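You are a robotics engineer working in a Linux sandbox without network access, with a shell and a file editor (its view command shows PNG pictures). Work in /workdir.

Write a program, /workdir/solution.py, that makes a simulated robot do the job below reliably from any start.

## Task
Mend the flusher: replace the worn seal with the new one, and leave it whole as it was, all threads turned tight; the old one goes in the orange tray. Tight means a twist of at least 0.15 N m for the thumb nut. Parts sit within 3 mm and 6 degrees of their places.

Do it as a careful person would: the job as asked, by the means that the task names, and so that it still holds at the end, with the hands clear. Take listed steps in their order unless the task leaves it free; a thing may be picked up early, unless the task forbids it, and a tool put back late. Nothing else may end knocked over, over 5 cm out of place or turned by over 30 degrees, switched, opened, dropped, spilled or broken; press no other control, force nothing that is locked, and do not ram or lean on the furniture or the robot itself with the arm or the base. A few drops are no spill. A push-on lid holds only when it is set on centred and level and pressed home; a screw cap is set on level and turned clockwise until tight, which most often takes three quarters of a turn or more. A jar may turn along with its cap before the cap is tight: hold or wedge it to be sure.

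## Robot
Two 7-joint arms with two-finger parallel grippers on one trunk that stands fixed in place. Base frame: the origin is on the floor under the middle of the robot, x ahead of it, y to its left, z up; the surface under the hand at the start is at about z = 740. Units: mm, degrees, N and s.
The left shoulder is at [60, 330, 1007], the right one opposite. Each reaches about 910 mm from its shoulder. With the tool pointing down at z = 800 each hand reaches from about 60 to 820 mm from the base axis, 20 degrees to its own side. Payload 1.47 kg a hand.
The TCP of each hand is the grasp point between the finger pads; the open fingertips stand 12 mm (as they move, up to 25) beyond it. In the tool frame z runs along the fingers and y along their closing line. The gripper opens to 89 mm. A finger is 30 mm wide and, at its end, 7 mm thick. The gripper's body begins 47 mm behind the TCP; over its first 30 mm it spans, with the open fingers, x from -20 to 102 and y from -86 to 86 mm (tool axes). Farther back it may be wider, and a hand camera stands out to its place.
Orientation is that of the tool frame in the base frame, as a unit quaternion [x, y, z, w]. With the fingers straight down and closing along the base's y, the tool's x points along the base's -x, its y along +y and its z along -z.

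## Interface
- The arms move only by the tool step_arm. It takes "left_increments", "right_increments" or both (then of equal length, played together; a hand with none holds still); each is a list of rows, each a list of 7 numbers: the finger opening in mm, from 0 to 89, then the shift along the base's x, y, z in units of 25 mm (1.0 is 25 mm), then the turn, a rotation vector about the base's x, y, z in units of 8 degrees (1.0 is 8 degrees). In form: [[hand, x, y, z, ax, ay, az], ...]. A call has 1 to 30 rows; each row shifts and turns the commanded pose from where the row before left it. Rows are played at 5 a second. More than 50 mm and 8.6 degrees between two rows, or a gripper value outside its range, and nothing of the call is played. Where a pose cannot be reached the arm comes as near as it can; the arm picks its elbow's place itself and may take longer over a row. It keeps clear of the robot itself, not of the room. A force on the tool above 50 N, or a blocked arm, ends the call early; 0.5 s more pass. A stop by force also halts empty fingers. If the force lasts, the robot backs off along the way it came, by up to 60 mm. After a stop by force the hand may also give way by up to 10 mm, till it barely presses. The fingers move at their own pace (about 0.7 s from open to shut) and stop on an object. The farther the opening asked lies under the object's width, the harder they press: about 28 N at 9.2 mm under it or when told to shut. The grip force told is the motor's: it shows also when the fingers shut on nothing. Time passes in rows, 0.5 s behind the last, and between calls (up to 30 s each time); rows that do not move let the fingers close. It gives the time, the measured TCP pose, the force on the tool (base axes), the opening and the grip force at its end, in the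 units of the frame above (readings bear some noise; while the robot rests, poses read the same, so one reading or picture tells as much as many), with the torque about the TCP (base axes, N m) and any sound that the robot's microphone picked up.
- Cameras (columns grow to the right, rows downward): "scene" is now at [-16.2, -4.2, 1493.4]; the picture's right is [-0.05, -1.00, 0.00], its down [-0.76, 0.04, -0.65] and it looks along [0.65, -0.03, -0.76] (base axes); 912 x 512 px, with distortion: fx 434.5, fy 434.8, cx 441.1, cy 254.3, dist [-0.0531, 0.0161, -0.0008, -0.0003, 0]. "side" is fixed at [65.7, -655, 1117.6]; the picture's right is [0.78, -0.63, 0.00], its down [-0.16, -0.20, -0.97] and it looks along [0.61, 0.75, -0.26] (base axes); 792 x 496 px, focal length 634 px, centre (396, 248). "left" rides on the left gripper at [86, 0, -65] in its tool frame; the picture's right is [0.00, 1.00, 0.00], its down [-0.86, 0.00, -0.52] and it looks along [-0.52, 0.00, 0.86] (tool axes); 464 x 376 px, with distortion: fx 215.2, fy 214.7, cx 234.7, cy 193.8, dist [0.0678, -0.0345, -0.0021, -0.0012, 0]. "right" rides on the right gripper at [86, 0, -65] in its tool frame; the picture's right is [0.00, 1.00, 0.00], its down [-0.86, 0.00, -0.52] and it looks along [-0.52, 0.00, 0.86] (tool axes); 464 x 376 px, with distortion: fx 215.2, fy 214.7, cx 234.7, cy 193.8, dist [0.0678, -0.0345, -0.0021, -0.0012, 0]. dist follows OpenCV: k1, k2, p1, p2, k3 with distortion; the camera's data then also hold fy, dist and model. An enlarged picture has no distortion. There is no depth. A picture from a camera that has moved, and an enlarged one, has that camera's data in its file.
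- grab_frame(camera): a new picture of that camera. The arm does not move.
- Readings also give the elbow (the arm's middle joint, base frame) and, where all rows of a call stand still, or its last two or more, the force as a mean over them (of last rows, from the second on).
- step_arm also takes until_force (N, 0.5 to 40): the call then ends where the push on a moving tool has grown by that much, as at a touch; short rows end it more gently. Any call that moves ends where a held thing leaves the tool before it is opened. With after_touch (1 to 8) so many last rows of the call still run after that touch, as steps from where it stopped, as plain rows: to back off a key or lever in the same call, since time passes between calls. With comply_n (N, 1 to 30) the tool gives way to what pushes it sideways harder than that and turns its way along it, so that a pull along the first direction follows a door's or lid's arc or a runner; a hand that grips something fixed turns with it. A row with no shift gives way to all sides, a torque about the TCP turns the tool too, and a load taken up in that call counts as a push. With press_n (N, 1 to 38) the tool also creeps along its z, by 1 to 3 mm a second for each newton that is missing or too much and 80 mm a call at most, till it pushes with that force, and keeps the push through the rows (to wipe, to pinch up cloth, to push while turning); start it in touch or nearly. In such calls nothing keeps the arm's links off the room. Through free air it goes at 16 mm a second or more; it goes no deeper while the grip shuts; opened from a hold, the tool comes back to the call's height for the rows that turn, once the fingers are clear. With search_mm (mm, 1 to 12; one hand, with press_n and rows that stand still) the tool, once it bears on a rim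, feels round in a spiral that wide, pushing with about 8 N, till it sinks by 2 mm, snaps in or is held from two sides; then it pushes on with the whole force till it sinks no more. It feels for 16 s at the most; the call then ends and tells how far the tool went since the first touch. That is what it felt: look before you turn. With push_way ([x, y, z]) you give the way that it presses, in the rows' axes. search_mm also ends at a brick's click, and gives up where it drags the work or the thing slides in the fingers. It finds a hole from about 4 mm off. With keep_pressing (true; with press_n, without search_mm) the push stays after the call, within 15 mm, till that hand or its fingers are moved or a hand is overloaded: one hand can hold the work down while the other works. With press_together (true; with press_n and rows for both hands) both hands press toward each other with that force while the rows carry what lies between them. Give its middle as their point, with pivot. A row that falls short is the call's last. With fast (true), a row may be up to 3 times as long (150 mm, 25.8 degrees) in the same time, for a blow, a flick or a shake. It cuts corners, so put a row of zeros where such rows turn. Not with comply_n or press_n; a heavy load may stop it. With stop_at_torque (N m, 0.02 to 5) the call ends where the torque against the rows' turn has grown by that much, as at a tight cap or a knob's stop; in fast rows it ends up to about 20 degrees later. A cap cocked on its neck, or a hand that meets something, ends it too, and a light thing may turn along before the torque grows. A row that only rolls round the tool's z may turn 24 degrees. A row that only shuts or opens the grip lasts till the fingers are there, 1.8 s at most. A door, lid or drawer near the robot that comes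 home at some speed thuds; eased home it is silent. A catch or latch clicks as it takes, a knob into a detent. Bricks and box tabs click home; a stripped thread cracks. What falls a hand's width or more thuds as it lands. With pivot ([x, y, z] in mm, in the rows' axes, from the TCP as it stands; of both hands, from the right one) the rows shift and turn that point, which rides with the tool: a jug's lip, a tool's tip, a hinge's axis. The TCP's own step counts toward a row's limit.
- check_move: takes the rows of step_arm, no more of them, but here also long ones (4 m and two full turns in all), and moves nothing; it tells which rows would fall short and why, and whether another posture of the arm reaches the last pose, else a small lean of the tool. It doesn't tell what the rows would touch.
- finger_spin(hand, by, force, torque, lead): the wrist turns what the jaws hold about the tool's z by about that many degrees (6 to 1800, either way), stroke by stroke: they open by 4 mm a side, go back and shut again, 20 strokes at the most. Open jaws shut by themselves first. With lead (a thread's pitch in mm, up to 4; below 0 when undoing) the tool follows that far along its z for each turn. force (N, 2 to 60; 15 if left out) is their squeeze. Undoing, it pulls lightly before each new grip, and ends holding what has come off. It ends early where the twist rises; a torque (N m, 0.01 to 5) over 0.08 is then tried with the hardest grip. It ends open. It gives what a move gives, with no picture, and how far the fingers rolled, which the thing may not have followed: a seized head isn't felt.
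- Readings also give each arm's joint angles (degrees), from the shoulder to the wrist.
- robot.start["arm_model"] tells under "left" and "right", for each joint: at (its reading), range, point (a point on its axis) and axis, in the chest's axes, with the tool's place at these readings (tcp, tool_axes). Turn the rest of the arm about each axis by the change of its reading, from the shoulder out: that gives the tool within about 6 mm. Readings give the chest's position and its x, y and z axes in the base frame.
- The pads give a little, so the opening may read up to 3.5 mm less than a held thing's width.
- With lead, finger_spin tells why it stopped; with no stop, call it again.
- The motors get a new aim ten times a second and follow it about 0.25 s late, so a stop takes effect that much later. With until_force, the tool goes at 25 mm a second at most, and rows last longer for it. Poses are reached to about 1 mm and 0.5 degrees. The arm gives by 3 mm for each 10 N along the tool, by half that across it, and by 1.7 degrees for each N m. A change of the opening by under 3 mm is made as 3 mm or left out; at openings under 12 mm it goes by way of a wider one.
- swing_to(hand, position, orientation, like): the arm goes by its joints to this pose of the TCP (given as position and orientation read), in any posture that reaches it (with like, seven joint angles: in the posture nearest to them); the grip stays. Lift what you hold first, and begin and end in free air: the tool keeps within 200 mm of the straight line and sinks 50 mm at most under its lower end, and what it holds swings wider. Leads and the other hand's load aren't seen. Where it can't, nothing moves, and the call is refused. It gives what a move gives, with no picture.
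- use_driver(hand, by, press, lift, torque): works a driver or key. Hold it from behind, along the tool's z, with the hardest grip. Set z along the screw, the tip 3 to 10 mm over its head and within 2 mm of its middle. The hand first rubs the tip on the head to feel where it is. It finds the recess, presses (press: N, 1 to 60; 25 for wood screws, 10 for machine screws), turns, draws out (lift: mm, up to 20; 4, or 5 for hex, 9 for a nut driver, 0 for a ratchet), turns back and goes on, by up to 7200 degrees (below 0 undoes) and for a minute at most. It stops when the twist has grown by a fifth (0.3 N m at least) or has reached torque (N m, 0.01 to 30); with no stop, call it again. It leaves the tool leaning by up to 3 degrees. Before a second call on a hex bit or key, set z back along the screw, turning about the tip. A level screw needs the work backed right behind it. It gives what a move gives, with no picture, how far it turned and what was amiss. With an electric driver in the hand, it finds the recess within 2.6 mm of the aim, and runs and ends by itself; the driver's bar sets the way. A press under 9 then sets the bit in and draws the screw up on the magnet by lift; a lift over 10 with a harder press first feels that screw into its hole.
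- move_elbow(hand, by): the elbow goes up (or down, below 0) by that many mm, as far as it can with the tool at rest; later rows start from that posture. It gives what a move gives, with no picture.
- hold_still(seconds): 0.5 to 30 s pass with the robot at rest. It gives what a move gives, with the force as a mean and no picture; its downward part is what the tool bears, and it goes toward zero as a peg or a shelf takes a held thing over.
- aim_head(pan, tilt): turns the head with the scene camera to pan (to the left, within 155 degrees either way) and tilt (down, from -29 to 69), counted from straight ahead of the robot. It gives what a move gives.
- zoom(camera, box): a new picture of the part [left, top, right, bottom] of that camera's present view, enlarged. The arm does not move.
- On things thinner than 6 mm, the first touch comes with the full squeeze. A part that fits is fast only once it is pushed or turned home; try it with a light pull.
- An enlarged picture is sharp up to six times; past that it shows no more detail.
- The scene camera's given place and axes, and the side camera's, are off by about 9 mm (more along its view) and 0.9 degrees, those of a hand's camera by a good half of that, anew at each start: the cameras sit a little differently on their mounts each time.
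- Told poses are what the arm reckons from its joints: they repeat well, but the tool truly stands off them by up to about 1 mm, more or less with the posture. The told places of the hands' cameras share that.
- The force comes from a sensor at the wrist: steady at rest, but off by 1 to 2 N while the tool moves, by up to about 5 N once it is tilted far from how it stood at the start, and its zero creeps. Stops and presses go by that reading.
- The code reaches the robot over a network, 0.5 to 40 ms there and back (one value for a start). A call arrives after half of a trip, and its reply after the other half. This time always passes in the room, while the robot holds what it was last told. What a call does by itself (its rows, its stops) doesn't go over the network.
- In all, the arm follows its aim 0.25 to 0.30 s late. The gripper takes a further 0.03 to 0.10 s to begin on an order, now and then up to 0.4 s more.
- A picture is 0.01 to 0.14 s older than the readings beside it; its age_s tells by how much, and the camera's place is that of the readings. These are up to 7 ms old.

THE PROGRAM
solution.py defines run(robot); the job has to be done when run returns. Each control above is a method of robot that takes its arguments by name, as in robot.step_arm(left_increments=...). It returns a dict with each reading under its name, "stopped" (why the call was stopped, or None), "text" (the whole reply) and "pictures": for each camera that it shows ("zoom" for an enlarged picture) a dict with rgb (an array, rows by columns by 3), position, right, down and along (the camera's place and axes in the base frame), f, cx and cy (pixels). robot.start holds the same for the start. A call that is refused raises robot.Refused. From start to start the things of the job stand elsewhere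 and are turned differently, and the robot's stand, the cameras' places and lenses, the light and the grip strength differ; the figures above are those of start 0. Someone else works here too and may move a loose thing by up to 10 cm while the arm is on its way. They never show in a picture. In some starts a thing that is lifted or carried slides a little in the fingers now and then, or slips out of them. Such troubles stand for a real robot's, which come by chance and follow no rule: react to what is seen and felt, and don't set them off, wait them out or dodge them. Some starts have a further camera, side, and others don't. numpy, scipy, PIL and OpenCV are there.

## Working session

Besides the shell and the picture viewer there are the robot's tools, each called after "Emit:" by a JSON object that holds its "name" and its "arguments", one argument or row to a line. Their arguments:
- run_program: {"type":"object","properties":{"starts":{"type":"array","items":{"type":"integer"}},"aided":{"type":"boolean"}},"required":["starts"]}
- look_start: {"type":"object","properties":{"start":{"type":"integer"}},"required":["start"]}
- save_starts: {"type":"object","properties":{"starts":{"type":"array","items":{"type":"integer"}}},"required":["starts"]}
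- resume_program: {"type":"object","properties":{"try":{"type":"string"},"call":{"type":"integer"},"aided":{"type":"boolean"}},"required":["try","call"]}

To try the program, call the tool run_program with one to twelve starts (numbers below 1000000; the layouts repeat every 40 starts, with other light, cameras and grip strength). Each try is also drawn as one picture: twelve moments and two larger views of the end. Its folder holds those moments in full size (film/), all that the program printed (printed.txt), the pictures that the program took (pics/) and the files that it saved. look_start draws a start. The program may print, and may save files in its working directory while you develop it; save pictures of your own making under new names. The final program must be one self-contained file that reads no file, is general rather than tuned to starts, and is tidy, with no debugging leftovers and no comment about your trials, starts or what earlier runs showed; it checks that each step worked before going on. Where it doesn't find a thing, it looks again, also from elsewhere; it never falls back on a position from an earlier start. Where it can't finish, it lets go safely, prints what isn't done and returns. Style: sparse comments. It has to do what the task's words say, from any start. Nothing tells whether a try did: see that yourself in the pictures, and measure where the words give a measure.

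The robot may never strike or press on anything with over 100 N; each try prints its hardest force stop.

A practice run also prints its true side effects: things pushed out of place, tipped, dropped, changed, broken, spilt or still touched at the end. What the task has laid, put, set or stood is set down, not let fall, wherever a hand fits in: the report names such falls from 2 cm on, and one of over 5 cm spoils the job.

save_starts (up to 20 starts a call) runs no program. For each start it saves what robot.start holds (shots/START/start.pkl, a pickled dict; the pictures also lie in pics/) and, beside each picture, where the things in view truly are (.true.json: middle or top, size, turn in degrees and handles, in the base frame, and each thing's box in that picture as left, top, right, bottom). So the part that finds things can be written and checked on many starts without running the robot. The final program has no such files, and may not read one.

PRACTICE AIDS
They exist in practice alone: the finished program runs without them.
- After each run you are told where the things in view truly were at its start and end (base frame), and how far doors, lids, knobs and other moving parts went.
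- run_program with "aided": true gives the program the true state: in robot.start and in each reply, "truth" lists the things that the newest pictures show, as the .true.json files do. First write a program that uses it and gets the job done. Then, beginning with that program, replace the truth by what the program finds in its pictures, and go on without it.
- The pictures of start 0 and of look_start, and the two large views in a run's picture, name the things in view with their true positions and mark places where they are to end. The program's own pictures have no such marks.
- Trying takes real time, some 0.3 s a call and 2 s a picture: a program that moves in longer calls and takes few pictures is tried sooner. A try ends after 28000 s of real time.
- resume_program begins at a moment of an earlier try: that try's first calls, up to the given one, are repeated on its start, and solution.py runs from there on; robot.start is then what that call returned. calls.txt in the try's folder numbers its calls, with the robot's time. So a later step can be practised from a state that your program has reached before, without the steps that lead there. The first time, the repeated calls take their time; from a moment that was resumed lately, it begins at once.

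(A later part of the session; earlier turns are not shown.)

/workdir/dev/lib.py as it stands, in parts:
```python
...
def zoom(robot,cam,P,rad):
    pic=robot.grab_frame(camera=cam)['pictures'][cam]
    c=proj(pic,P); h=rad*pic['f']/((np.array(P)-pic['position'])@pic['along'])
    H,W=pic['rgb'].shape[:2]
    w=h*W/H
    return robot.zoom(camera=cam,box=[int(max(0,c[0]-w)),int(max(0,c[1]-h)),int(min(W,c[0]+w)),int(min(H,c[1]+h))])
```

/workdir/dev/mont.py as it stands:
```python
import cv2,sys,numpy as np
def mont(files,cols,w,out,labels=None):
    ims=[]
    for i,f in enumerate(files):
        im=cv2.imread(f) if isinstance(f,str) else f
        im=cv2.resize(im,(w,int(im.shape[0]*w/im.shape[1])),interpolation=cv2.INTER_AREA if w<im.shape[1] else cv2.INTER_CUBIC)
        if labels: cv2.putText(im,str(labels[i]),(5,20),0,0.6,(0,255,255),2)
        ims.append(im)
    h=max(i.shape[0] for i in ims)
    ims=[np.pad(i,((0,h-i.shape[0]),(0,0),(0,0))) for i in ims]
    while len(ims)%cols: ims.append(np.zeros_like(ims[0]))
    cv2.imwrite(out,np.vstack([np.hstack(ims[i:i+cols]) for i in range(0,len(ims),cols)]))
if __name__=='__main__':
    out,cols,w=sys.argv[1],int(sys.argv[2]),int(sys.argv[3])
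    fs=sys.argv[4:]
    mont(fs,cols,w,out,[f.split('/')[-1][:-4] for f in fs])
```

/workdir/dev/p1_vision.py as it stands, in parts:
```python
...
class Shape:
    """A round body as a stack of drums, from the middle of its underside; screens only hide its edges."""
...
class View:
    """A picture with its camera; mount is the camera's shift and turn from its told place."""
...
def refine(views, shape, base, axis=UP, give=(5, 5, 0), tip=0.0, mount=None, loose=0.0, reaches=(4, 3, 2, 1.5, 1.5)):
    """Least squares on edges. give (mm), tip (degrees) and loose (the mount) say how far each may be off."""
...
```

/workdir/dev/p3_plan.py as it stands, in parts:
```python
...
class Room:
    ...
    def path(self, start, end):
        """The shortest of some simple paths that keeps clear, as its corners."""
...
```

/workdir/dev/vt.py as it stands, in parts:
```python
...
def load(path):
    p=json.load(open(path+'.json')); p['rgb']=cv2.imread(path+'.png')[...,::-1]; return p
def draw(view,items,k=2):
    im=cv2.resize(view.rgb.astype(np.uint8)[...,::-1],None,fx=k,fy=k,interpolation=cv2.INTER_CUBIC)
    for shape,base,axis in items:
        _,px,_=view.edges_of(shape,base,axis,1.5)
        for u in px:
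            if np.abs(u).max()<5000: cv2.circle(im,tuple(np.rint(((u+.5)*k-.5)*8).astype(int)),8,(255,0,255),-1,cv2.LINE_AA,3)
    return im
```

View /workdir/runs/013_start0/film.png

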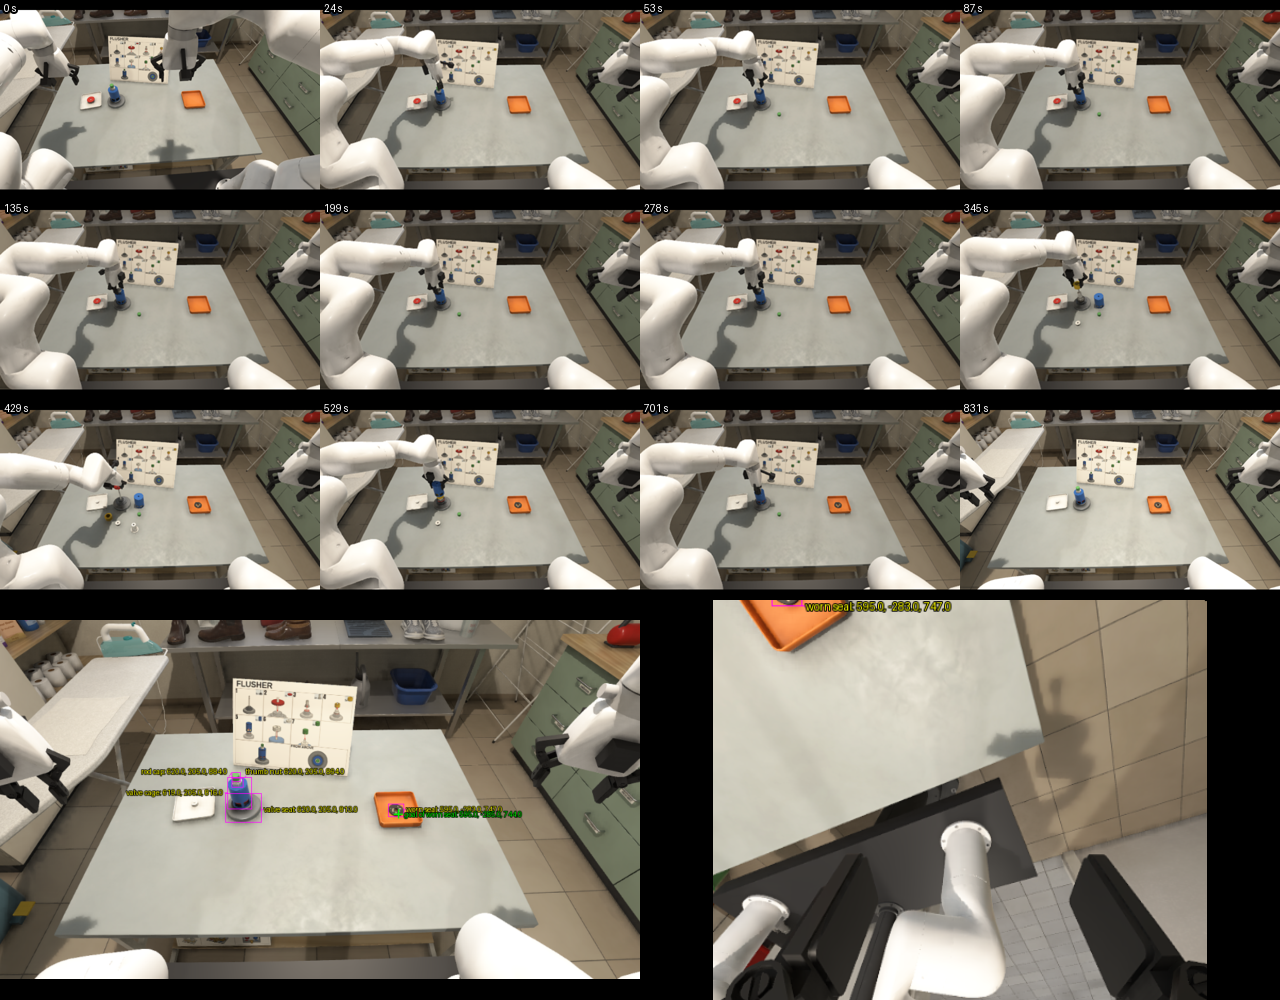

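```bash
cd /workdir/runs; awk '$1>=190 && $1<=199' 013_start0/trace.txt | cut -c1-250; echo; for s in 1 2 3; do echo == $s; grep -E "TROUBLE|caught| on |SLID|down|strokes: [3-9]|rose|heard" 013_start$s/log.txt | cut -c1-220; done; grep -B6 -A6 TROUBLE 013_start1/log.txt | cut -c1-220
```

```text
190 428.6 step_arm left n2 g36 d[33.2 -7.7 -4. ] p[617.3, 203.6, 914.8] F[-0.2, 0.0, -0.5] T[0.0, -0.06, 0.02] w44.3 j[-28.  11.  40. 126. -18.  18.  14.] None []
191 429.5 step_arm left n2 g36 d[-0.1  0.  -6.1] p[617.4, 203.9, 907.8] F[-0.2, -0.1, -0.1] T[0.02, -0.03, 0.03] w44.3 j[-26.  12.  38. 126. -21.  18.  16.] None []
192 431.3 step_arm left n6 g36 d[ 0.  0. -7.] p[617.4, 203.6, 901.1] F[0.1, 0.2, -0.1] T[-0.02, 0.0, 0.01] w44.3 j[-25.  13.  37. 127. -23.  17.  17.] None []
193 432.5 step_arm left n18 g36 d[  0.   0. -87.] p[617.5, 203.7, 895.1] F[-0.2, -0.2, -0.3] T[0.03, -0.05, 0.03] w44.3 j[-24.  14.  36. 127. -24.  16.  18.] stopped in row 3 (left hand): the force on the tool changed by as much as was asked; the com
194 439.0 step_arm left n30 g36 d[  0.    0.  -59.1] p[617.4, 203.5, 834.8] F[0.2, 0.2, -0.4] T[-0.03, -0.01, 0.02] w44.3 j[-14.  21.  23. 127. -38.   8.  29.] None []
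195 440.4 step_arm left n11 g36 d[  0.    0.  -21.7] p[617.3, 203.8, 833.7] F[-0.3, -0.3, -0.5] T[0.02, -0.05, 0.03] w44.3 j[-13.  21.  22. 127. -38.   8.  30.] stopped in row 4 (left hand): the force on the tool changed by as much as was asked; the 
196 441.9 step_arm left n10 g36 d[  0.    0.  -19.4] p[617.5, 203.8, 833.8] F[-0.7, 0.2, 0.3] T[-0.04, 0.06, 0.0] w44.3 j[-13.  21.  22. 127. -38.   8.  30.] stopped in row 5 (left hand): the force on the tool changed by as much as was asked; the com
197 443.0 step_arm left n25 g36 d[  0.    0.  -29.5] p[617.4, 203.8, 833.8] F[0.0, 0.0, 0.1] T[-0.03, -0.02, 0.02] w44.3 j[-13.  21.  22. 127. -38.   8.  30.] stopped in row 3 (left hand): the force on the tool changed by as much as was asked; the co
198 444.4 step_arm left n1 g64 d[0. 0. 0.] p[617.4, 203.9, 833.8] F[0.0, 0.4, -0.3] T[-0.06, -0.03, -0.01] w63.6 j[-13.  21.  22. 127. -38.   8.  29.] None []
199 448.7 step_arm left n19 g64 d[ 0.   0.  92.2] p[616.6, 203.9, 926.5] F[0.2, 0.2, -0.3] T[-0.03, 0.01, 0.0] w63.6 j[-26.   9.  39. 126. -16.  20.  11.] None []

== 1
[21 36s]       # step_arm {'until_force': 25} | None ['heard: pop'] [580.7, 203.1, 923.9] 21.6 [ 11.  15.   3. 106.  -1.  60.   1.]
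[27 44s]   down rod cap -0.4 [0.  0.2 0.3]
[39 74s]       # finger_spin {'hand': 'left', 'by': -150.0, 'lead': -1.25, 'force': 30} | None ['fingers rolled: -150.0', 'strokes: 3'] [581.1, 204.9, 886.9] 44.0 [ 18.  17.  -5. 109.   2.  54.  72.]
[88 303s]   hold thumb nut 0.13 [ 0.2  0.4 -0. ] | 0.68 [-0.6  0.6 -4.7] [0.4 0.2 0. ] SLID true err [ 0.1 -0.7 -0.1]
[91 308s]   down thumb nut -0.3 [-0.2  0.2  0.2]
[108 334s]   down valve cage -0.0 [0.3 0.2 0.3]
[126 358s]   down float -0.2 [-0.2  0.3  0. ]
[142 379s]   hold lift tube 0.21 [ 0.5 -0.1  0. ] | 0.56 [-1.1  0.3  5.1] [ 0.7 -0.1  0. ] SLID true err [-0.3 -0.7 -0.1]
[145 384s]   down lift tube -0.6 [0.1 0.2 0.2]
[161 411s]   hold worn seal 0.32 [0.4 0.5 0.3] | 0.5 [ 3.4  0.5 -0.8] [-8.   0.4 -4.5] SLID true err [ 0.7 -2.3  4.9] tilt 4
[162 413s] TROUBLE the left arm didn't get where it was sent (fell short)
[167 421s]   down worn seal 9.8 [ 0.3 -0.8  0.3]
[191 458s]   hold worn seal 0.3 [-0.4 -0.1  0. ] | 0.53 [ 0.3 -0.1  0.1] [-2.4 -0.   0.1] SLID true err [ 0.3 -0.2  0.1]
[194 463s]   down worn seal 0.3 [ 0.3  0.5 -0.2]
[216 486s]   hold new seal 0.39 [0.1 0.9 0.1] | 0.6 [ 2.4  1.1 -1.2] [-6.9 -1.6 -4. ] SLID true err [ 1.1 -1.2  2.1] tilt 1
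[227 500s]    on new seal 25.4 [-0.2 -0.5  0.1]
[245 519s]   hold lift tube 0.24 [0.9 0.1 0. ] | 0.58 [-1.5  0.9  7.9] [ 1.2 -0.4  0. ] SLID true err [-0.7 -0.8 -0.4] tilt 1
[252 526s]    caught lift tube -2.0 [0. 0. 0.] [-0.  -0.1  0. ] [ 0.2  0.4 -0.2]
[255 532s]    on lift tube -0.2 [0.1 0.4 0.3]
[280 562s]    on float 0.2 [0.3 0.5 0.2]
[306 597s]    on valve cage -0.1 [0.3 0.2 0.3]
[328 620s]    on thumb nut -0.2 [0.5 0.4 0. ]
[383 830s]       # finger_spin {'hand': 'left', 'by': 150.0, 'lead': 1.25, 'torque': 0.25} | the twist at the wrist rose to the torque asked for ['fingers rolled: 63.0', 'strokes: 3'] [580.2, 204.1, 885.8] 43.6 [  7.  17
[403 853s]       # step_arm {'until_force': 22} | stopped in row 15 (left hand): the force on the tool changed by as much as was asked; the commanded pose now lies on the row's line, as far along as the tool got ['heard:
[403 853s]    on rod cap 0.1 [-0.8  1.1  0.3]
== 2
[22 36s]       # step_arm {'until_force': 25} | None ['heard: pop'] [513.8, 276.2, 923.9] 22.0 [-22.   0.  29. 124.  -0.  56.   0.]
[28 45s]   down rod cap -0.1 [-0.5 -0.5 -0.5]
[89 294s]   hold thumb nut 0.12 [ 0.1 -0.3  0. ] | 0.66 [-1.  -0.9 -4.9] [0.1 0.2 0. ] SLID true err [ 0.1  0.9 -0.1]
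[92 299s]   down thumb nut 0.5 [-0.4 -0.1 -0.4]
[109 324s]   down valve cage 0.4 [-0.3 -0.4 -0.4]
[127 349s]   down float -0.3 [-0.5 -0.4 -0.5]
[142 369s]   hold lift tube 0.48 [-0.3 -0.7 -0.1] | 0.62 [ 0.9 -0.6 -0.7] [-0.5 -0.1  0. ] SLID true err [0.7 0.  0.1]
[145 374s]   down lift tube 0.4 [ 0.  -0.5 -0.2]
[162 398s]   hold worn seal 0.29 [-0.  -0.2 -0. ] | 0.54 [-1.5 -0.1  1.4] [-4.8 -1.2 -2.9] SLID true err [-0.1  0.7  0. ] tilt 2
[165 403s]   down worn seal 4.8 [-0.3 -0.8  0.1]
[184 420s]   hold new seal 0.31 [ 0.5 -0.4  0.3] | 0.54 [ 3.6 -0.6 -2.2] [-9.9 -0.7 -5.3] SLID true err [1.  1.1 2.9] tilt 2
[195 435s]    on new seal 26.9 [ 1.8 -0.1  0.2]
[223 466s]    on lift tube 0.1 [-0.4 -0.5  0.4]
[248 495s]    on float -0.1 [ 0.1 -0.8 -0.2]
[274 528s]    on valve cage -0.0 [-0.2 -0.6  0. ]
[296 552s]    on thumb nut -0.6 [ 0.1 -0.7  0.1]
[351 765s]       # finger_spin {'hand': 'left', 'by': 150.0, 'lead': 1.25, 'torque': 0.25} | the twist at the wrist rose to the torque asked for ['fingers rolled: 89.0', 'strokes: 3'] [512.8, 275.5, 885.4] 44.8 [  2.   3
[371 788s]       # step_arm {'until_force': 22} | None ['heard: snap'] [513.3, 275.5, 902.8] 22.0 [  2.   2.   5. 126.  -0.  52.   1.]
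[371 788s]    on rod cap -1.6 [-7.  -0.8 16.6]
== 3
[21 36s]       # step_arm {'until_force': 25} | None ['heard: pop'] [492.9, -14.1, 923.7] 22.0 [ -6.  28.  54. 100. -24.  65.  16.]
[27 44s]   down rod cap 0.1 [-0.1 -0.2  0.2]
[88 295s]   hold thumb nut 0.11 [-0.7  0.4 -0. ] | 0.67 [ 0.2  0.5 -3.6] [ 0.2 -0.1  0. ] SLID true err [-0.3 -0.1 -0.5]
[91 300s]   down thumb nut -0.4 [-0.5  0.   0.6]
[108 326s]   down valve cage -0.1 [-0.5  0.1  0.4]
[125 349s]   down float -0.3 [-0.5  0.   0.4]
[142 373s]   down lift tube -0.5 [-0.5  0.   0.3]
[157 395s]   hold worn seal 0.35 [0.1 0.6 0. ] | 0.58 [ 0.7  0.8 -0.9] [-5.2 -2.1 -3. ] SLID true err [-0.4 -0.8  0. ] tilt 3
[160 399s]   down worn seal 8.2 [-0.2  0.2  0. ]
[185 434s]   hold worn seal 0.27 [ 0.7 -0.4  0. ] | 0.51 [ 1.5 -0.6 -1.1] [-3.  -1.4  0.1] SLID true err [0.9 1.3 1.5] tilt 1
[188 440s]   down worn seal 1.3 [0.3 0.3 0.1]
[209 467s]   hold new seal 0.35 [-0.2 -0.1 -0.2] | 0.51 [ 3.2  0.  -1.7] [-9.7 -1.  -5.3] SLID true err [ 0.6 -1.1  3.3]
[216 472s]    caught new seal -1.8 [0. 0. 0.] [ 1.  -0.5  0. ] [ 0.9 -0.6 -1. ]
[222 486s]    on new seal 25.8 [ 0.  -0.5  0.5]
[244 515s]    on lift tube -0.1 [-0.7  0.5  0.3]
[266 541s]    caught float -3.0 [0. 0. 0.] [ 0.3 -0.4  0. ] [-0.7  0.3 -0.1]
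[269 546s]    on float 0.1 [-0.7  0.4  0.4]
[295 578s]    on valve cage -0.4 [-0.9  0.5  0.5]
[317 604s]    on thumb nut -0.6 [-0.4  0.5  0.4]
[372 816s]       # finger_spin {'hand': 'left', 'by': 150.0, 'lead': 1.25, 'torque': 0.25} | the twist at the wrist rose to the torque asked for ['fingers rolled: 107.0', 'strokes: 3'] [492.6, -12.8, 885.8] 45.0 [ 28.  2
[391 836s]    caught rod cap -2.7 [0. 0. 0.] [-0.2 -0.2  0. ] [-1.8  1.3 -0.2]
[392 840s]       # step_arm {'until_force': 22} | None ['heard: snap'] [492.9, -12.8, 903.5] 22.0 [ 24.  19.  16. 104.  -6.  57.   4.]
[392 840s]    on rod cap -0.7 [-8.5  7.  17.1]
[151 389s]   level worn seal 3.18 0.55
[154 398s]   grip worn seal 42.9 [ 0.6 -1.   0.6]
[158 409s]   tray True err [-0.3  0.9]
[160 411s]   tray True err [0. 1.]
[161 411s]   hold worn seal 0.32 [0.4 0.5 0.3] | 0.5 [ 3.4  0.5 -0.8] [-8.   0.4 -4.5] SLID true err [ 0.7 -2.3  4.9] tilt 4
[162 413s]       # step_arm {} | None ['left hand out of reach, approached as far as the arm can: row 4 (row 4: the arm is stretched; short by 15.0 mm and 2.0 degrees)'] [593.9, -304.0, 811.5] 42.9 [ 48.  84.  15.  18. -
[162 413s] TROUBLE the left arm didn't get where it was sent (fell short)
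[164 417s]   hold worn seal 0.45 [-0.2  0.1 -0. ] | 0.5 [-0.8  0.1  0.4] [ 0.2 -1.2  0.1]  true err [ 1.7 -2.   4.7] tilt 14
[167 421s]   down worn seal 9.8 [ 0.3 -0.8  0.3]
[170 423s]   sight worn seal 5 [0.69, 0.34, 0.33] err [ 0.7 -0.9  0. ]
[176 434s] cal 0 50 [(([ 1.2,  3.1, -2.4]), 0.58)]
[178 440s] cal 50 16 [(([ 0.6, -2.2, -2.4]), 0.67)]
[180 444s] cal -50 16 [(([-2.6,  3.3, -2.3]), 0.51)]
```

```bash
cd /workdir/runs; awk '$1>=150 && $1<=157' 013_start0/trace.txt | cut -c1-250; sed -n 190,200p 013_start0/calls.txt | cut -c1-200; cd /workdir; cp solution.py dev/cur.py; cat > solution.py <<'E'
import numpy as np
def run(robot):
    print(robot.start['left_position'],robot.start['left_orientation'])
    r=robot.grab_frame(camera='left')
    r=robot.zoom(camera='side',box=[200,120,460,283])
    r=robot.grab_frame(camera='side')
    r=robot.zoom(camera='scene',box=[250,160,450,272])
    for i in range(8):
        r=robot.step_arm(left_increments=[[36,0,0,-0.04,0,0,0]]+[[36,0,0,0,0,0,0]]*2)
        print(r['left_position'],r['left_ft_force'],r['left_wrist_torque'],[t for t in r.get('truth',[]) if t['name']=='new seal'][:1] if i==0 else '')
    r=robot.grab_frame(camera='left')
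E
```

```text
152 384.7 step_arm left n1 g64 d[-0.1  0.2  0. ] p[615.4, 203.7, 927.2] F[0.1, 0.2, -0.6] T[-0.03, -0.05, 0.01] w63.6 j[  9.   6.   3. 132.  -2.   8.   1.] None []
153 390.0 step_arm left n24 g64 d[  -0.2    0.1 -116.4] p[615.2, 204.4, 810.2] F[0.0, 0.2, -0.3] T[-0.02, -0.04, 0.02] w63.6 j[ 13.  23.  -2. 134.  -5. -10.   4.] None []
154 391.0 step_arm left n1 g36 d[0. 0. 0.] p[615.1, 204.6, 809.2] F[-0.3, 0.2, -0.3] T[-0.03, -0.05, 0.01] w44.3 j[ 13.  23.  -2. 134.  -5. -11.   4.] None []
155 395.8 step_arm left n21 g36 d[  0.   0. 105.] p[614.3, 203.5, 914.9] F[-0.2, 0.1, -0.4] T[-0.02, -0.05, 0.02] w44.3 j[  9.   7.   3. 133.  -3.   6.   2.] None []
156 397.5 step_arm left n5 g36 d[  -3.6 -119.4   20. ] p[611.5, 84.6, 934.3] F[0.1, 0.3, -0.2] T[-0.03, -0.02, -0.01] w44.3 j[ 19.  11.   5. 124. -10.  11.  10.] None []
157 400.8 step_arm left n14 g36 d[ -11.  -358.4  -81.1] p[600.3, -273.7, 853.3] F[0.0, 0.8, -0.2] T[-0.11, -0.06, -0.03] w44.3 j[ 41.  58.  11.  62. -16.  27.   9.] None []
190 428.6 s step_arm
191 429.5 s step_arm
192 431.3 s step_arm
193 432.5 s step_arm
194 439.0 s step_arm
195 440.4 s step_arm
196 441.9 s step_arm
197 443.0 s step_arm
198 444.4 s step_arm
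199 448.7 s step_arm
200 449.5 s step_arm
```

Emit:
{"name": "resume_program", "arguments": {
  "try": "013_start0",
  "call": 197,
  "aided": true
}}

```text
start 0: the program ran to its end; ended at 452 s after 13 calls; force stops 0; side effects: fv seat is still touched; fv seal is still touched; picture: runs/014_start0/film.png
truly, at the start (base frame, mm): valve seat middle [621.0, 203.0, 813.0], turned -110.0 degrees; new seal middle [638.0, 368.0, 757.0], turned -81.0 degrees; valve cage middle [621.0, 203.0, 816.0], turned -110.0 degrees; thumb nut middle [621.0, 203.0, 864.0], turned -110.0 degrees; rod cap middle [621.0, 203.0, 884.0], turned -110.0 degrees; worn seal middle [621.0, 203.0, 793.0], turned -110.0 degrees; orange tray top [595.0, -285.0, 744.0], turned -90.0 degrees; spares tray middle [638.0, 368.0, 749.0], turned -81.0 degrees
truly, at the end (base frame, mm): valve seat middle [621.0, 203.0, 813.0], turned -111.0 degrees; new seal middle [621.0, 203.0, 815.0], turned -97.0 degrees; lift tube middle [431.0, 110.0, 767.0], turned -129.0 degrees; float middle [511.0, 269.0, 754.0], turned -105.0 degrees; valve cage middle [611.0, 90.0, 781.0], turned -121.0 degrees; thumb nut middle [471.0, 210.0, 746.0], turned -98.0 degrees; rod cap middle [531.0, 89.0, 749.0], turned -126.0 degrees; worn seal middle [595.0, -283.0, 747.0], turned -148.0 degrees; orange tray top [595.0, -285.0, 744.0], turned -90.0 degrees; spares tray middle [638.0, 368.0, 749.0], turned -81.0 degrees; flusher leaflet middle [886.0, 46.0, 873.0], turned -100.0 degrees
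[617.2, 203.9, 833.6] [0.966, -0.108, 0.234, 0.024]
[617.4, 203.9, 833.6] [-0.2, 0.2, 2.4] [-0.04, -0.04, -0.01] [{'name': 'new seal', 'centre': [621.0, 203.0, 815.0], 'size': [48.0, 46.0, 6.0], 'yaw': -97.0, 'tilt': 7, 'foot_top_z': [809.0, 822.0]}]
[617.4, 203.8, 833.6] [-1.1, 0.5, 4.2] [-0.05, 0.0, 0.0] 
[617.5, 203.8, 833.6] [-2.1, 1.1, 6.1] [-0.11, 0.03, -0.01] 
[617.5, 203.8, 833.6] [-2.8, 1.5, 8.0] [-0.12, 0.09, -0.03] 
[617.5, 203.7, 833.6] [-3.8, 1.8, 9.6] [-0.12, 0.09, -0.03] 
[617.5, 203.7, 833.6] [-4.7, 2.0, 11.5] [-0.1, 0.13, 0.0] 
[617.5, 203.7, 833.6] [-3.1, 2.0, 12.7] [-0.09, 0.22, -0.01] 
[617.5, 203.7, 833.6] [-4.1, 2.2, 14.2] [-0.08, 0.23, -0.01]
```

```bash
cd /workdir; ls runs/014_start0/pics; python3 dev/mont.py dev/m0.png 2 700 $(ls runs/014_start0/pics/*.png | tail -5 | head -4)
```

```text
233_left.json
233_left.png
234_zoom.json
234_zoom.png
235_side.json
235_side.png
236_zoom.json
236_zoom.png
246_left.json
246_left.png
```

View /workdir/dev/m0.png

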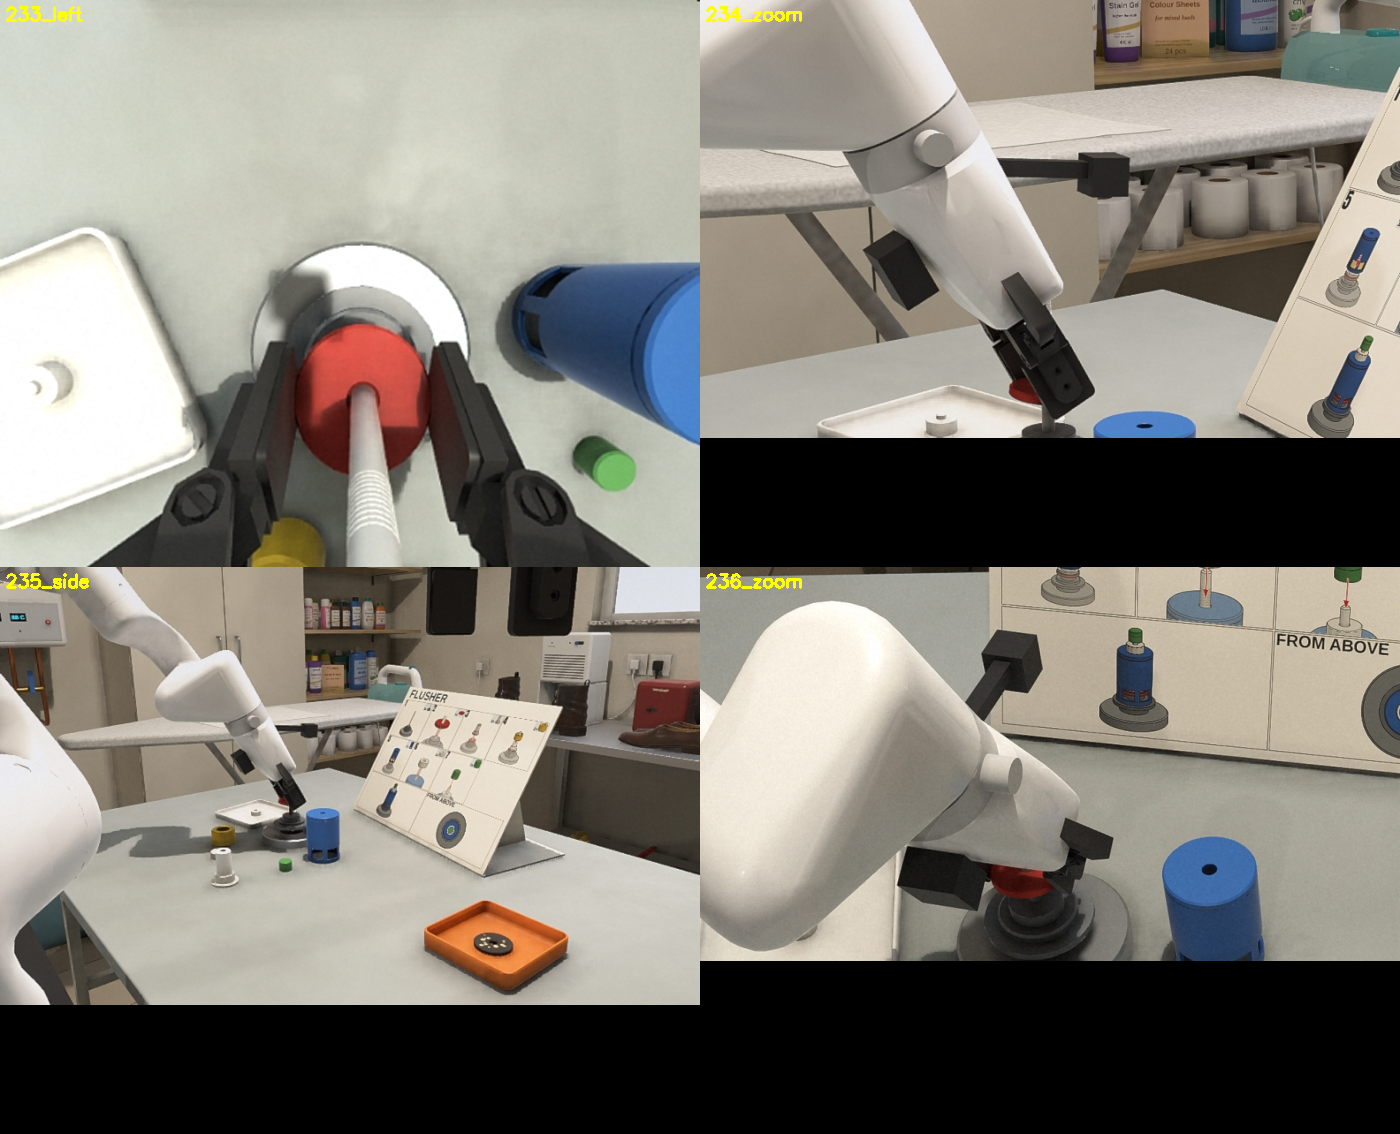

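```bash
cd /workdir/dev; cat vt.py; cat > t6.py <<'E'
import sys,pickle; sys.path.insert(0,'/workdir/dev')
from p3_plan import *
import vt,glob
ims=[]
for f in sorted(glob.glob('/workdir/runs/013_start*/views.pkl')):
    ds=[]
    with open(f,'rb') as fh:
        while True:
            try: ds.append(pickle.load(fh))
            except EOFError: break
    for d in ds:
        if d['kind']=='hold' and 'seal' in d['name']:
            print(f,d['n'],d['name'],d['fingers'][2], d['rgb'].shape)
E
python3 t6.py
```

```text
import json,cv2,numpy as np,sys
sys.path.insert(0,'/workdir/dev')
from mont import mont
np.set_printoptions(precision=2,suppress=True,linewidth=200)
def load(path):
    p=json.load(open(path+'.json')); p['rgb']=cv2.imread(path+'.png')[...,::-1]; return p
def draw(view,items,k=2):
    im=cv2.resize(view.rgb.astype(np.uint8)[...,::-1],None,fx=k,fy=k,interpolation=cv2.INTER_CUBIC)
    for shape,base,axis in items:
        _,px,_=view.edges_of(shape,base,axis,1.5)
        for u in px:
            if np.abs(u).max()<5000: cv2.circle(im,tuple(np.rint(((u+.5)*k-.5)*8).astype(int)),8,(255,0,255),-1,cv2.LINE_AA,3)
    return im
/workdir/runs/013_start0/views.pkl 161 worn seal 44.3 (380, 464, 3)
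/workdir/runs/013_start0/views.pkl 185 new seal 44.3 (380, 464, 3)
/workdir/runs/013_start0/views.pkl 189 new seal 44.3 (380, 464, 3)
/workdir/runs/013_start1/views.pkl 161 worn seal 42.9 (380, 464, 3)
/workdir/runs/013_start1/views.pkl 164 worn seal 42.9 (380, 464, 3)
/workdir/runs/013_start1/views.pkl 191 worn seal 44.4 (380, 464, 3)
/workdir/runs/013_start1/views.pkl 216 new seal 43.6 (380, 464, 3)
/workdir/runs/013_start1/views.pkl 220 new seal 43.6 (380, 464, 3)
/workdir/runs/013_start2/views.pkl 162 worn seal 44.5 (380, 464, 3)
/workdir/runs/013_start2/views.pkl 184 new seal 42.9 (380, 464, 3)
/workdir/runs/013_start2/views.pkl 188 new seal 42.9 (380, 464, 3)
/workdir/runs/013_start3/views.pkl 157 worn seal 44.3 (380, 464, 3)
/workdir/runs/013_start3/views.pkl 185 worn seal 43.7 (380, 464, 3)
/workdir/runs/013_start3/views.pkl 209 new seal 43.1 (380, 464, 3)
/workdir/runs/013_start3/views.pkl 213 new seal 43.1 (380, 464, 3)
```

```bash
cd /workdir/dev; cat >> vt.py <<'E'
import pickle,glob
def views(pattern,kind=None):
    from p1_vision import View,Shape,Drum
    for f in sorted(glob.glob(pattern)):
        with open(f,'rb') as fh:
            while True:
                try: d=pickle.load(fh)
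                except EOFError: break
                if kind and d['kind']!=kind: continue
                v=View(dict(rgb=d['rgb'],position=d['eye'],right=d['axes'][:,0],down=d['axes'][:,1],along=d['axes'][:,2],f=d['f'][0],fy=d['f'][1],cx=d['c'][0]+.5,cy=d['c'][1]+.5,dist=d['dist']),None,d['fingers'])
                if d['load']: v.load=(Shape(*[Drum(*x) for x in d['load'][0]]),*d['load'][1:])
                d['file']=f.split('/')[-2]
                yield v,d
def sheet(ims,cols,out='/workdir/dev/m0.png'):
    h=max(i.shape[0] for i in ims); w=max(i.shape[1] for i in ims)
    S=np.zeros((h*((len(ims)+cols-1)//cols),w*cols,3),np.uint8)
    for k,i in enumerate(ims): S[k//cols*h:k//cols*h+i.shape[0],k%cols*w:k%cols*w+i.shape[1]]=i
    cv2.imwrite(out,S)
E
cat > t6.py <<'E'
import sys; sys.path.insert(0,'/workdir/dev')
from p3_plan import *
from vt import *
ims=[]
for v,d in views('/workdir/runs/013_start*/views.pkl','hold'):
    if (d['file'][-1],d['n']) in [('0',161),('0',185),('1',161),('2',162),('2',184),('3',185)]:
        im=draw(v,[(SEAL,d['base'],d['axis'])],k=1.4)
        ims.append(im)
sheet(ims,2)
E
python3 t6.py
```

```text
(no output)
```

View /workdir/dev/m0.png

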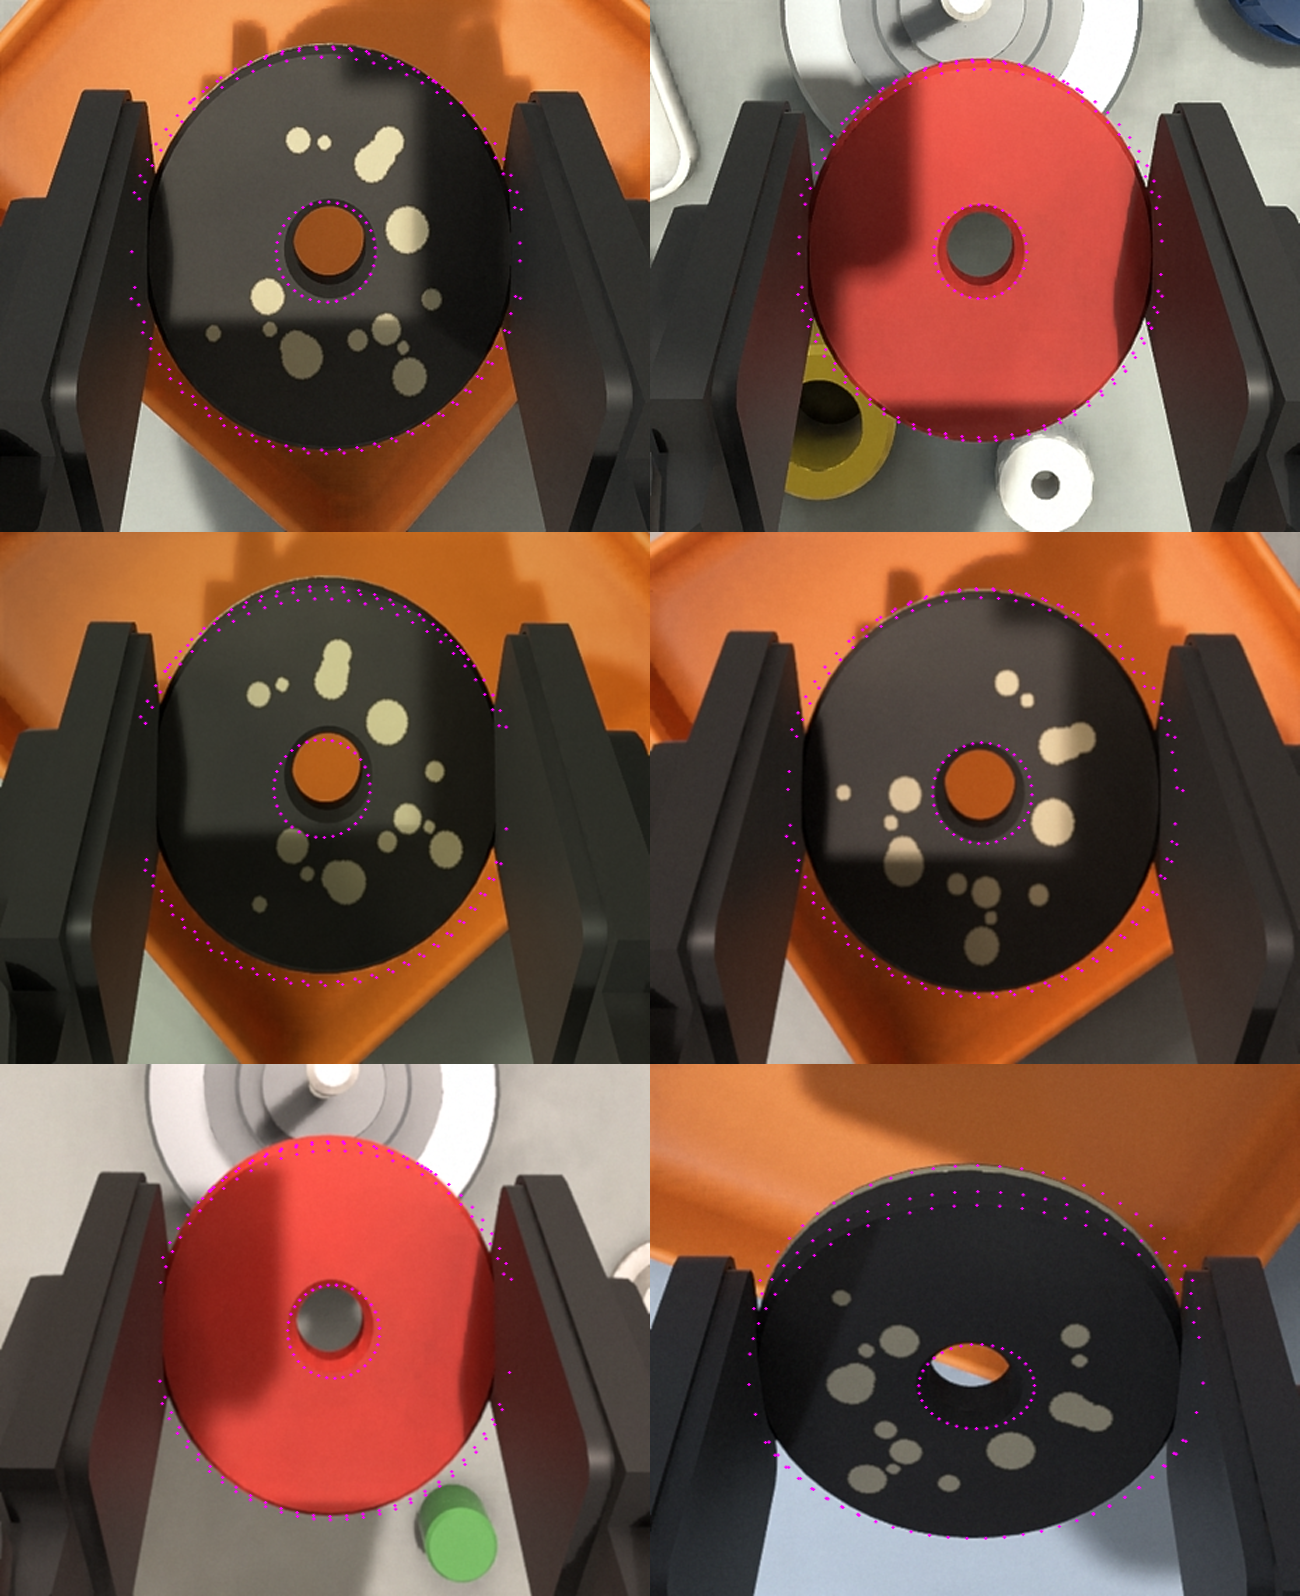

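```bash
cd /workdir/dev; cat > t7.py <<'E'
import sys; sys.path.insert(0,'/workdir/dev')
from p3_plan import *
from vt import *
V=[(v,d) for v,d in views('/workdir/runs/013_start*/views.pkl','hold') if (d['file'][-1],d['n']) in [('0',161),('0',185),('1',161),('2',162),('2',184),('3',185),('3',157),('3',209),('1',216),('1',191)]]
for sx in (0.99,1.0,1.01,1.02):
  for sy in (0.92,0.935,0.95):
    for bore in (5.6,5.9):
        sc=[]
        for v,d in V:
            ax=d['fingers'][1]
            sh=Shape(Drum(24,0,6,0.9,bore),squash=ax@np.diag([sx,sy,sx])@ax.T)
            f=refine([v],sh,d['base'],d['axis'],(2,2,0.1),0.1,reaches=(6,5,4,3,2,1.5,1.5))
            sc.append(f.score)
        print(sx,sy,bore,np.round(np.mean(sc),3),np.round(sc,2))
E
python3 t7.py
```

```text
0.99 0.92 5.6 0.458 [0.42 0.41 0.44 0.55 0.46 0.58 0.42 0.42 0.41 0.45]
0.99 0.92 5.9 0.479 [0.5  0.39 0.53 0.57 0.46 0.62 0.36 0.42 0.44 0.48]
0.99 0.935 5.6 0.508 [0.52 0.54 0.49 0.57 0.54 0.52 0.47 0.53 0.42 0.49]
0.99 0.935 5.9 0.528 [0.63 0.53 0.47 0.58 0.56 0.52 0.48 0.51 0.44 0.57]
0.99 0.95 5.6 0.441 [0.49 0.5  0.43 0.47 0.45 0.45 0.44 0.39 0.38 0.42]
0.99 0.95 5.9 0.46 [0.56 0.53 0.38 0.46 0.5  0.43 0.47 0.42 0.38 0.48]
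1.0 0.92 5.6 0.494 [0.5  0.43 0.55 0.54 0.52 0.53 0.46 0.47 0.43 0.53]
1.0 0.92 5.9 0.545 [0.61 0.51 0.57 0.57 0.6  0.55 0.48 0.5  0.46 0.6 ]
1.0 0.935 5.6 0.534 [0.59 0.57 0.52 0.56 0.59 0.42 0.57 0.54 0.41 0.57]
1.0 0.935 5.9 0.58 [0.69 0.66 0.5  0.57 0.66 0.42 0.64 0.57 0.43 0.65]
1.0 0.95 5.6 0.459 [0.53 0.56 0.42 0.41 0.51 0.37 0.48 0.46 0.38 0.48]
1.0 0.95 5.9 0.495 [0.59 0.64 0.41 0.4  0.57 0.35 0.56 0.5  0.4  0.53]
1.01 0.92 5.6 0.503 [0.52 0.55 0.55 0.46 0.55 0.41 0.57 0.49 0.41 0.53]
1.01 0.92 5.9 0.547 [0.59 0.58 0.54 0.48 0.64 0.42 0.6  0.56 0.45 0.59]
1.01 0.935 5.6 0.538 [0.58 0.66 0.48 0.42 0.62 0.43 0.65 0.59 0.43 0.52]
1.01 0.935 5.9 0.571 [0.64 0.74 0.47 0.44 0.66 0.42 0.7  0.62 0.42 0.58]
1.01 0.95 5.6 0.463 [0.51 0.59 0.41 0.31 0.51 0.38 0.53 0.54 0.37 0.48]
1.01 0.95 5.9 0.482 [0.53 0.67 0.39 0.32 0.57 0.34 0.57 0.57 0.38 0.48]
1.02 0.92 5.6 0.463 [0.46 0.55 0.48 0.35 0.51 0.41 0.52 0.5  0.38 0.46]
1.02 0.92 5.9 0.494 [0.52 0.56 0.47 0.38 0.59 0.41 0.56 0.55 0.41 0.49]
1.02 0.935 5.6 0.482 [0.5  0.63 0.42 0.36 0.54 0.41 0.53 0.6  0.39 0.46]
1.02 0.935 5.9 0.498 [0.52 0.68 0.39 0.37 0.6  0.38 0.59 0.62 0.36 0.46]
1.02 0.95 5.6 0.41 [0.42 0.55 0.33 0.29 0.44 0.34 0.47 0.5  0.35 0.4 ]
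1.02 0.95 5.9 0.399 [0.41 0.59 0.3  0.28 0.44 0.26 0.48 0.51 0.34 0.37]
```

```bash
cd /workdir; awk '$1>=36 && $1<=41' runs/013_start2/trace.txt | cut -c1-200; awk '$1>=346 && $1<=352' runs/013_start2/trace.txt | cut -c1-200; cat > solution.py <<'E'
import numpy as np
def run(robot):
    def st(g,deg,n=1):
        r=robot.step_arm(left_increments=[[g,0,0,0,0,0,deg/8/n]]*n+[[g,0,0,0,0,0,0]]*2)
        t={x['name']:x.get('yaw') for x in robot.grab_frame(camera='scene').get('truth',[])} if g<20 and k%4==3 else {}
        return r['left_wrist_torque'][2],r['left_ft_force'][2],t.get('thumb nut'),t.get('valve seat')
    k=0
    print(st(15,0))
    for way,n in ((1,16),(-1,24),(1,16)):
        out=[]
        for k in range(n): out.append(st(15,way*0.7))
        print(way,[o[0] for o in out],[o[1:] for o in out if o[2] is not None])
    st(45,0)
E
```

```text
36 50.5 step_arm left n1 g45 d[-1.5 -1.   0. ] p[511.9, 275.7, 929.1] F[-0.7, -0.1, -0.4] T[0.02, -0.08, 0.0] w44.8 j[-24.  -0.  31. 124.   0.  56.   0.] None []
37 52.9 step_arm left n9 g45 d[  1.5   0.5 -43.6] p[513.6, 275.7, 885.9] F[-0.1, -0.3, -0.7] T[0.04, 0.0, 0.01] w44.8 j[-24.   4.  31. 128.  -2.  49.   2.] None []
38 53.6 step_arm left n1 g45 d[0. 0. 0.] p[513.7, 275.8, 886.2] F[-0.2, -0.4, -0.6] T[0.05, -0.01, 0.01] w44.8 j[-24.   4.  31. 128.  -2.  49.   1.] None []
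39 56.2 step_arm left n10 g45 d[-0.1  0.1 -0.2] p[514.4, 276.7, 886.1] F[-0.1, -0.3, -0.4] T[0.04, 0.0, 0.01] w44.8 j[-25.   4.  32. 127.  -2.  50. -73.] None []
40 67.0 finger_spin left n1 g0 d[0 0 0] p[512.9, 274.8, 886.2] F[-0.6, -0.4, -0.5] T[0.05, -0.09, 0.0] w44.8 j[-17.   4.  24. 127.  -2.  50.  76.] None ['fingers rolled: -150.0', 'strokes: 2']
41 69.6 step_arm left n10 g45 d[ 0.5  1.4 -0.1] p[513.6, 275.7, 886.4] F[-1.0, -0.3, -0.2] T[0.04, -0.14, 0.01] w44.8 j[-18.   4.  25. 127.  -2.  50.   2.] None []
346 733.9 step_arm left n10 g45 d[0.4 1.  0.1] p[512.9, 276.2, 885.9] F[0.2, -0.2, -0.5] T[0.01, 0.05, 0.01] w44.8 j[  1.   3.   5. 127.  -0.  49.   0.] None []
347 736.6 step_arm left n10 g45 d[ 0.1 -0.1  0.1] p[512.8, 276.3, 885.8] F[-0.1, -0.5, -0.7] T[0.05, 0.0, 0.01] w44.8 j[  4.   3.   3. 127.  -0.  49.  75.] None []
348 744.8 finger_spin left n1 g0 d[0 0 0] p[513.2, 275.2, 885.5] F[0.3, -1.1, -0.7] T[0.15, 0.05, 0.01] w44.8 j[ -0.   4.   8. 127.  -0.  50. -75.] None ['fingers rolled: 150.0', 'strokes: 2']
349 747.3 step_arm left n10 g45 d[0.3 0.8 0.4] p[513.3, 275.8, 885.4] F[0.2, -0.7, -0.9] T[0.09, 0.05, 0.01] w44.8 j[  2.   4.   5. 127.  -0.  50.   1.] None []
350 749.9 step_arm left n10 g45 d[0.  0.  0.1] p[513.1, 276.5, 885.6] F[-0.1, -0.6, -0.7] T[0.07, 0.0, 0.02] w44.8 j[  4.   4.   3. 127.  -0.  50.  76.] None []
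351 764.9 finger_spin left n1 g0 d[0 0 0] p[512.8, 275.5, 885.4] F[-0.2, -0.7, -0.9] T[0.08, -0.01, 0.01] w44.8 j[  2.   3.   6. 127.  -1.  49. -22.] the twist at the wrist rose to the torque asked fo
352 767.2 step_arm left n9 g45 d[ 0.   0.  40.6] p[512.4, 275.5, 925.9] F[-0.1, -0.9, -0.7] T[0.11, -0.01, 0.0] w44.8 j[  2.   0.   5. 124.  -0.  56. -22.] None []
```

Emit:
{"name": "resume_program", "arguments": {
  "try": "013_start2",
  "call": 351,
  "aided": true
}}

```text
start 2: the program ran to its end; ended at 833 s after 72 calls; force stops 0; side effects: none; picture: runs/015_start2/film.png
truly, at the start (base frame, mm): valve seat middle [513.0, 275.0, 813.0], turned -137.0 degrees; new seal middle [640.0, 441.0, 757.0], turned -93.0 degrees; valve cage middle [513.0, 275.0, 816.0], turned -137.0 degrees; thumb nut middle [513.0, 275.0, 864.0], turned -137.0 degrees; rod cap middle [513.0, 275.0, 884.0], turned -137.0 degrees; worn seal middle [513.0, 275.0, 793.0], turned -137.0 degrees; orange tray top [627.0, -190.0, 744.0], turned -98.0 degrees
truly, at the end (base frame, mm): valve seat middle [513.0, 275.0, 813.0], turned -137.0 degrees; new seal middle [513.0, 276.0, 793.0], turned -116.0 degrees; valve cage middle [512.0, 276.0, 816.0], turned -137.0 degrees; thumb nut middle [513.0, 275.0, 864.0], turned -132.0 degrees; rod cap middle [369.0, 249.0, 749.0], turned -145.0 degrees; worn seal middle [629.0, -187.0, 747.0], turned -173.0 degrees; orange tray top [627.0, -190.0, 744.0], turned -98.0 degrees; spares tray middle [640.0, 441.0, 749.0], turned -93.0 degrees; flusher leaflet middle [875.0, 166.0, 873.0], turned -89.0 degrees
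(0.03, -0.9, None, None)
1 [-0.08, -0.12, -0.06, -0.16, -0.1, -0.11, -0.14, -0.1, -0.07, -0.1, -0.04, -0.07, -0.1, -0.07, -0.1, -0.06] [(-0.7, -135.0, -137.0), (-0.9, -132.0, -137.0), (-1.3, -129.0, -137.0), (-1.1, -127.0, -137.0)]
-1 [0.09, 0.06, 0.06, 0.07, 0.07, 0.06, 0.02, 0.13, 0.13, 0.11, 0.18, 0.04, 0.13, 0.18, 0.14, 0.13, 0.16, 0.2, 0.27, 0.27, 0.2, 0.22, 0.21, 0.21] [(-0.8, -129.0, -137.0), (-0.9, -132.0, -137.0), (-1.0, -134.0, -137.0), (-1.1, -136.0, -137.0), (-1.2, -139.0, -137.0), (-0.1, -141.0, -137.0)]
1 [-0.09, -0.17, -0.21, -0.23, -0.03, -0.07, -0.16, -0.13, -0.03, -0.09, -0.05, -0.08, -0.14, -0.1, -0.11, -0.1] [(-1.0, -140.0, -137.0), (-0.9, -138.0, -137.0), (-0.7, -135.0, -137.0), (-0.8, -132.0, -137.0)]
```

```bash
cd /workdir; cat > solution.py <<'E'
import numpy as np
def run(robot):
    def st(g,deg,dz=0):
        r=robot.step_arm(left_increments=[[g,0,0,dz/25,0,0,deg/8]]+[[g,0,0,0,0,0,0]]*2)
        t={x['name']:x.get('yaw') for x in robot.grab_frame(camera='scene').get('truth',[])} if g<20 and k%3==2 else {}
        if 'heard' in r['text']: print('HEARD',k,[l for l in r['text'].split('\n') if 'heard' in l])
        return r['left_wrist_torque'][2],r['left_ft_force'][2],t.get('thumb nut'),t.get('valve seat')
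    k=0
    print(st(10,0))
    print([st(10,0,-1)[1] for _ in range(4)])
    for way,n in ((1,6),(-1,42),(1,36)):
        out=[]
        for k in range(n): out.append(st(10,way*1.0))
        print(way,[o[0] for o in out],[o[1:] for o in out if o[2] is not None])
    st(45,0)
E
```

```text
(no output)
```

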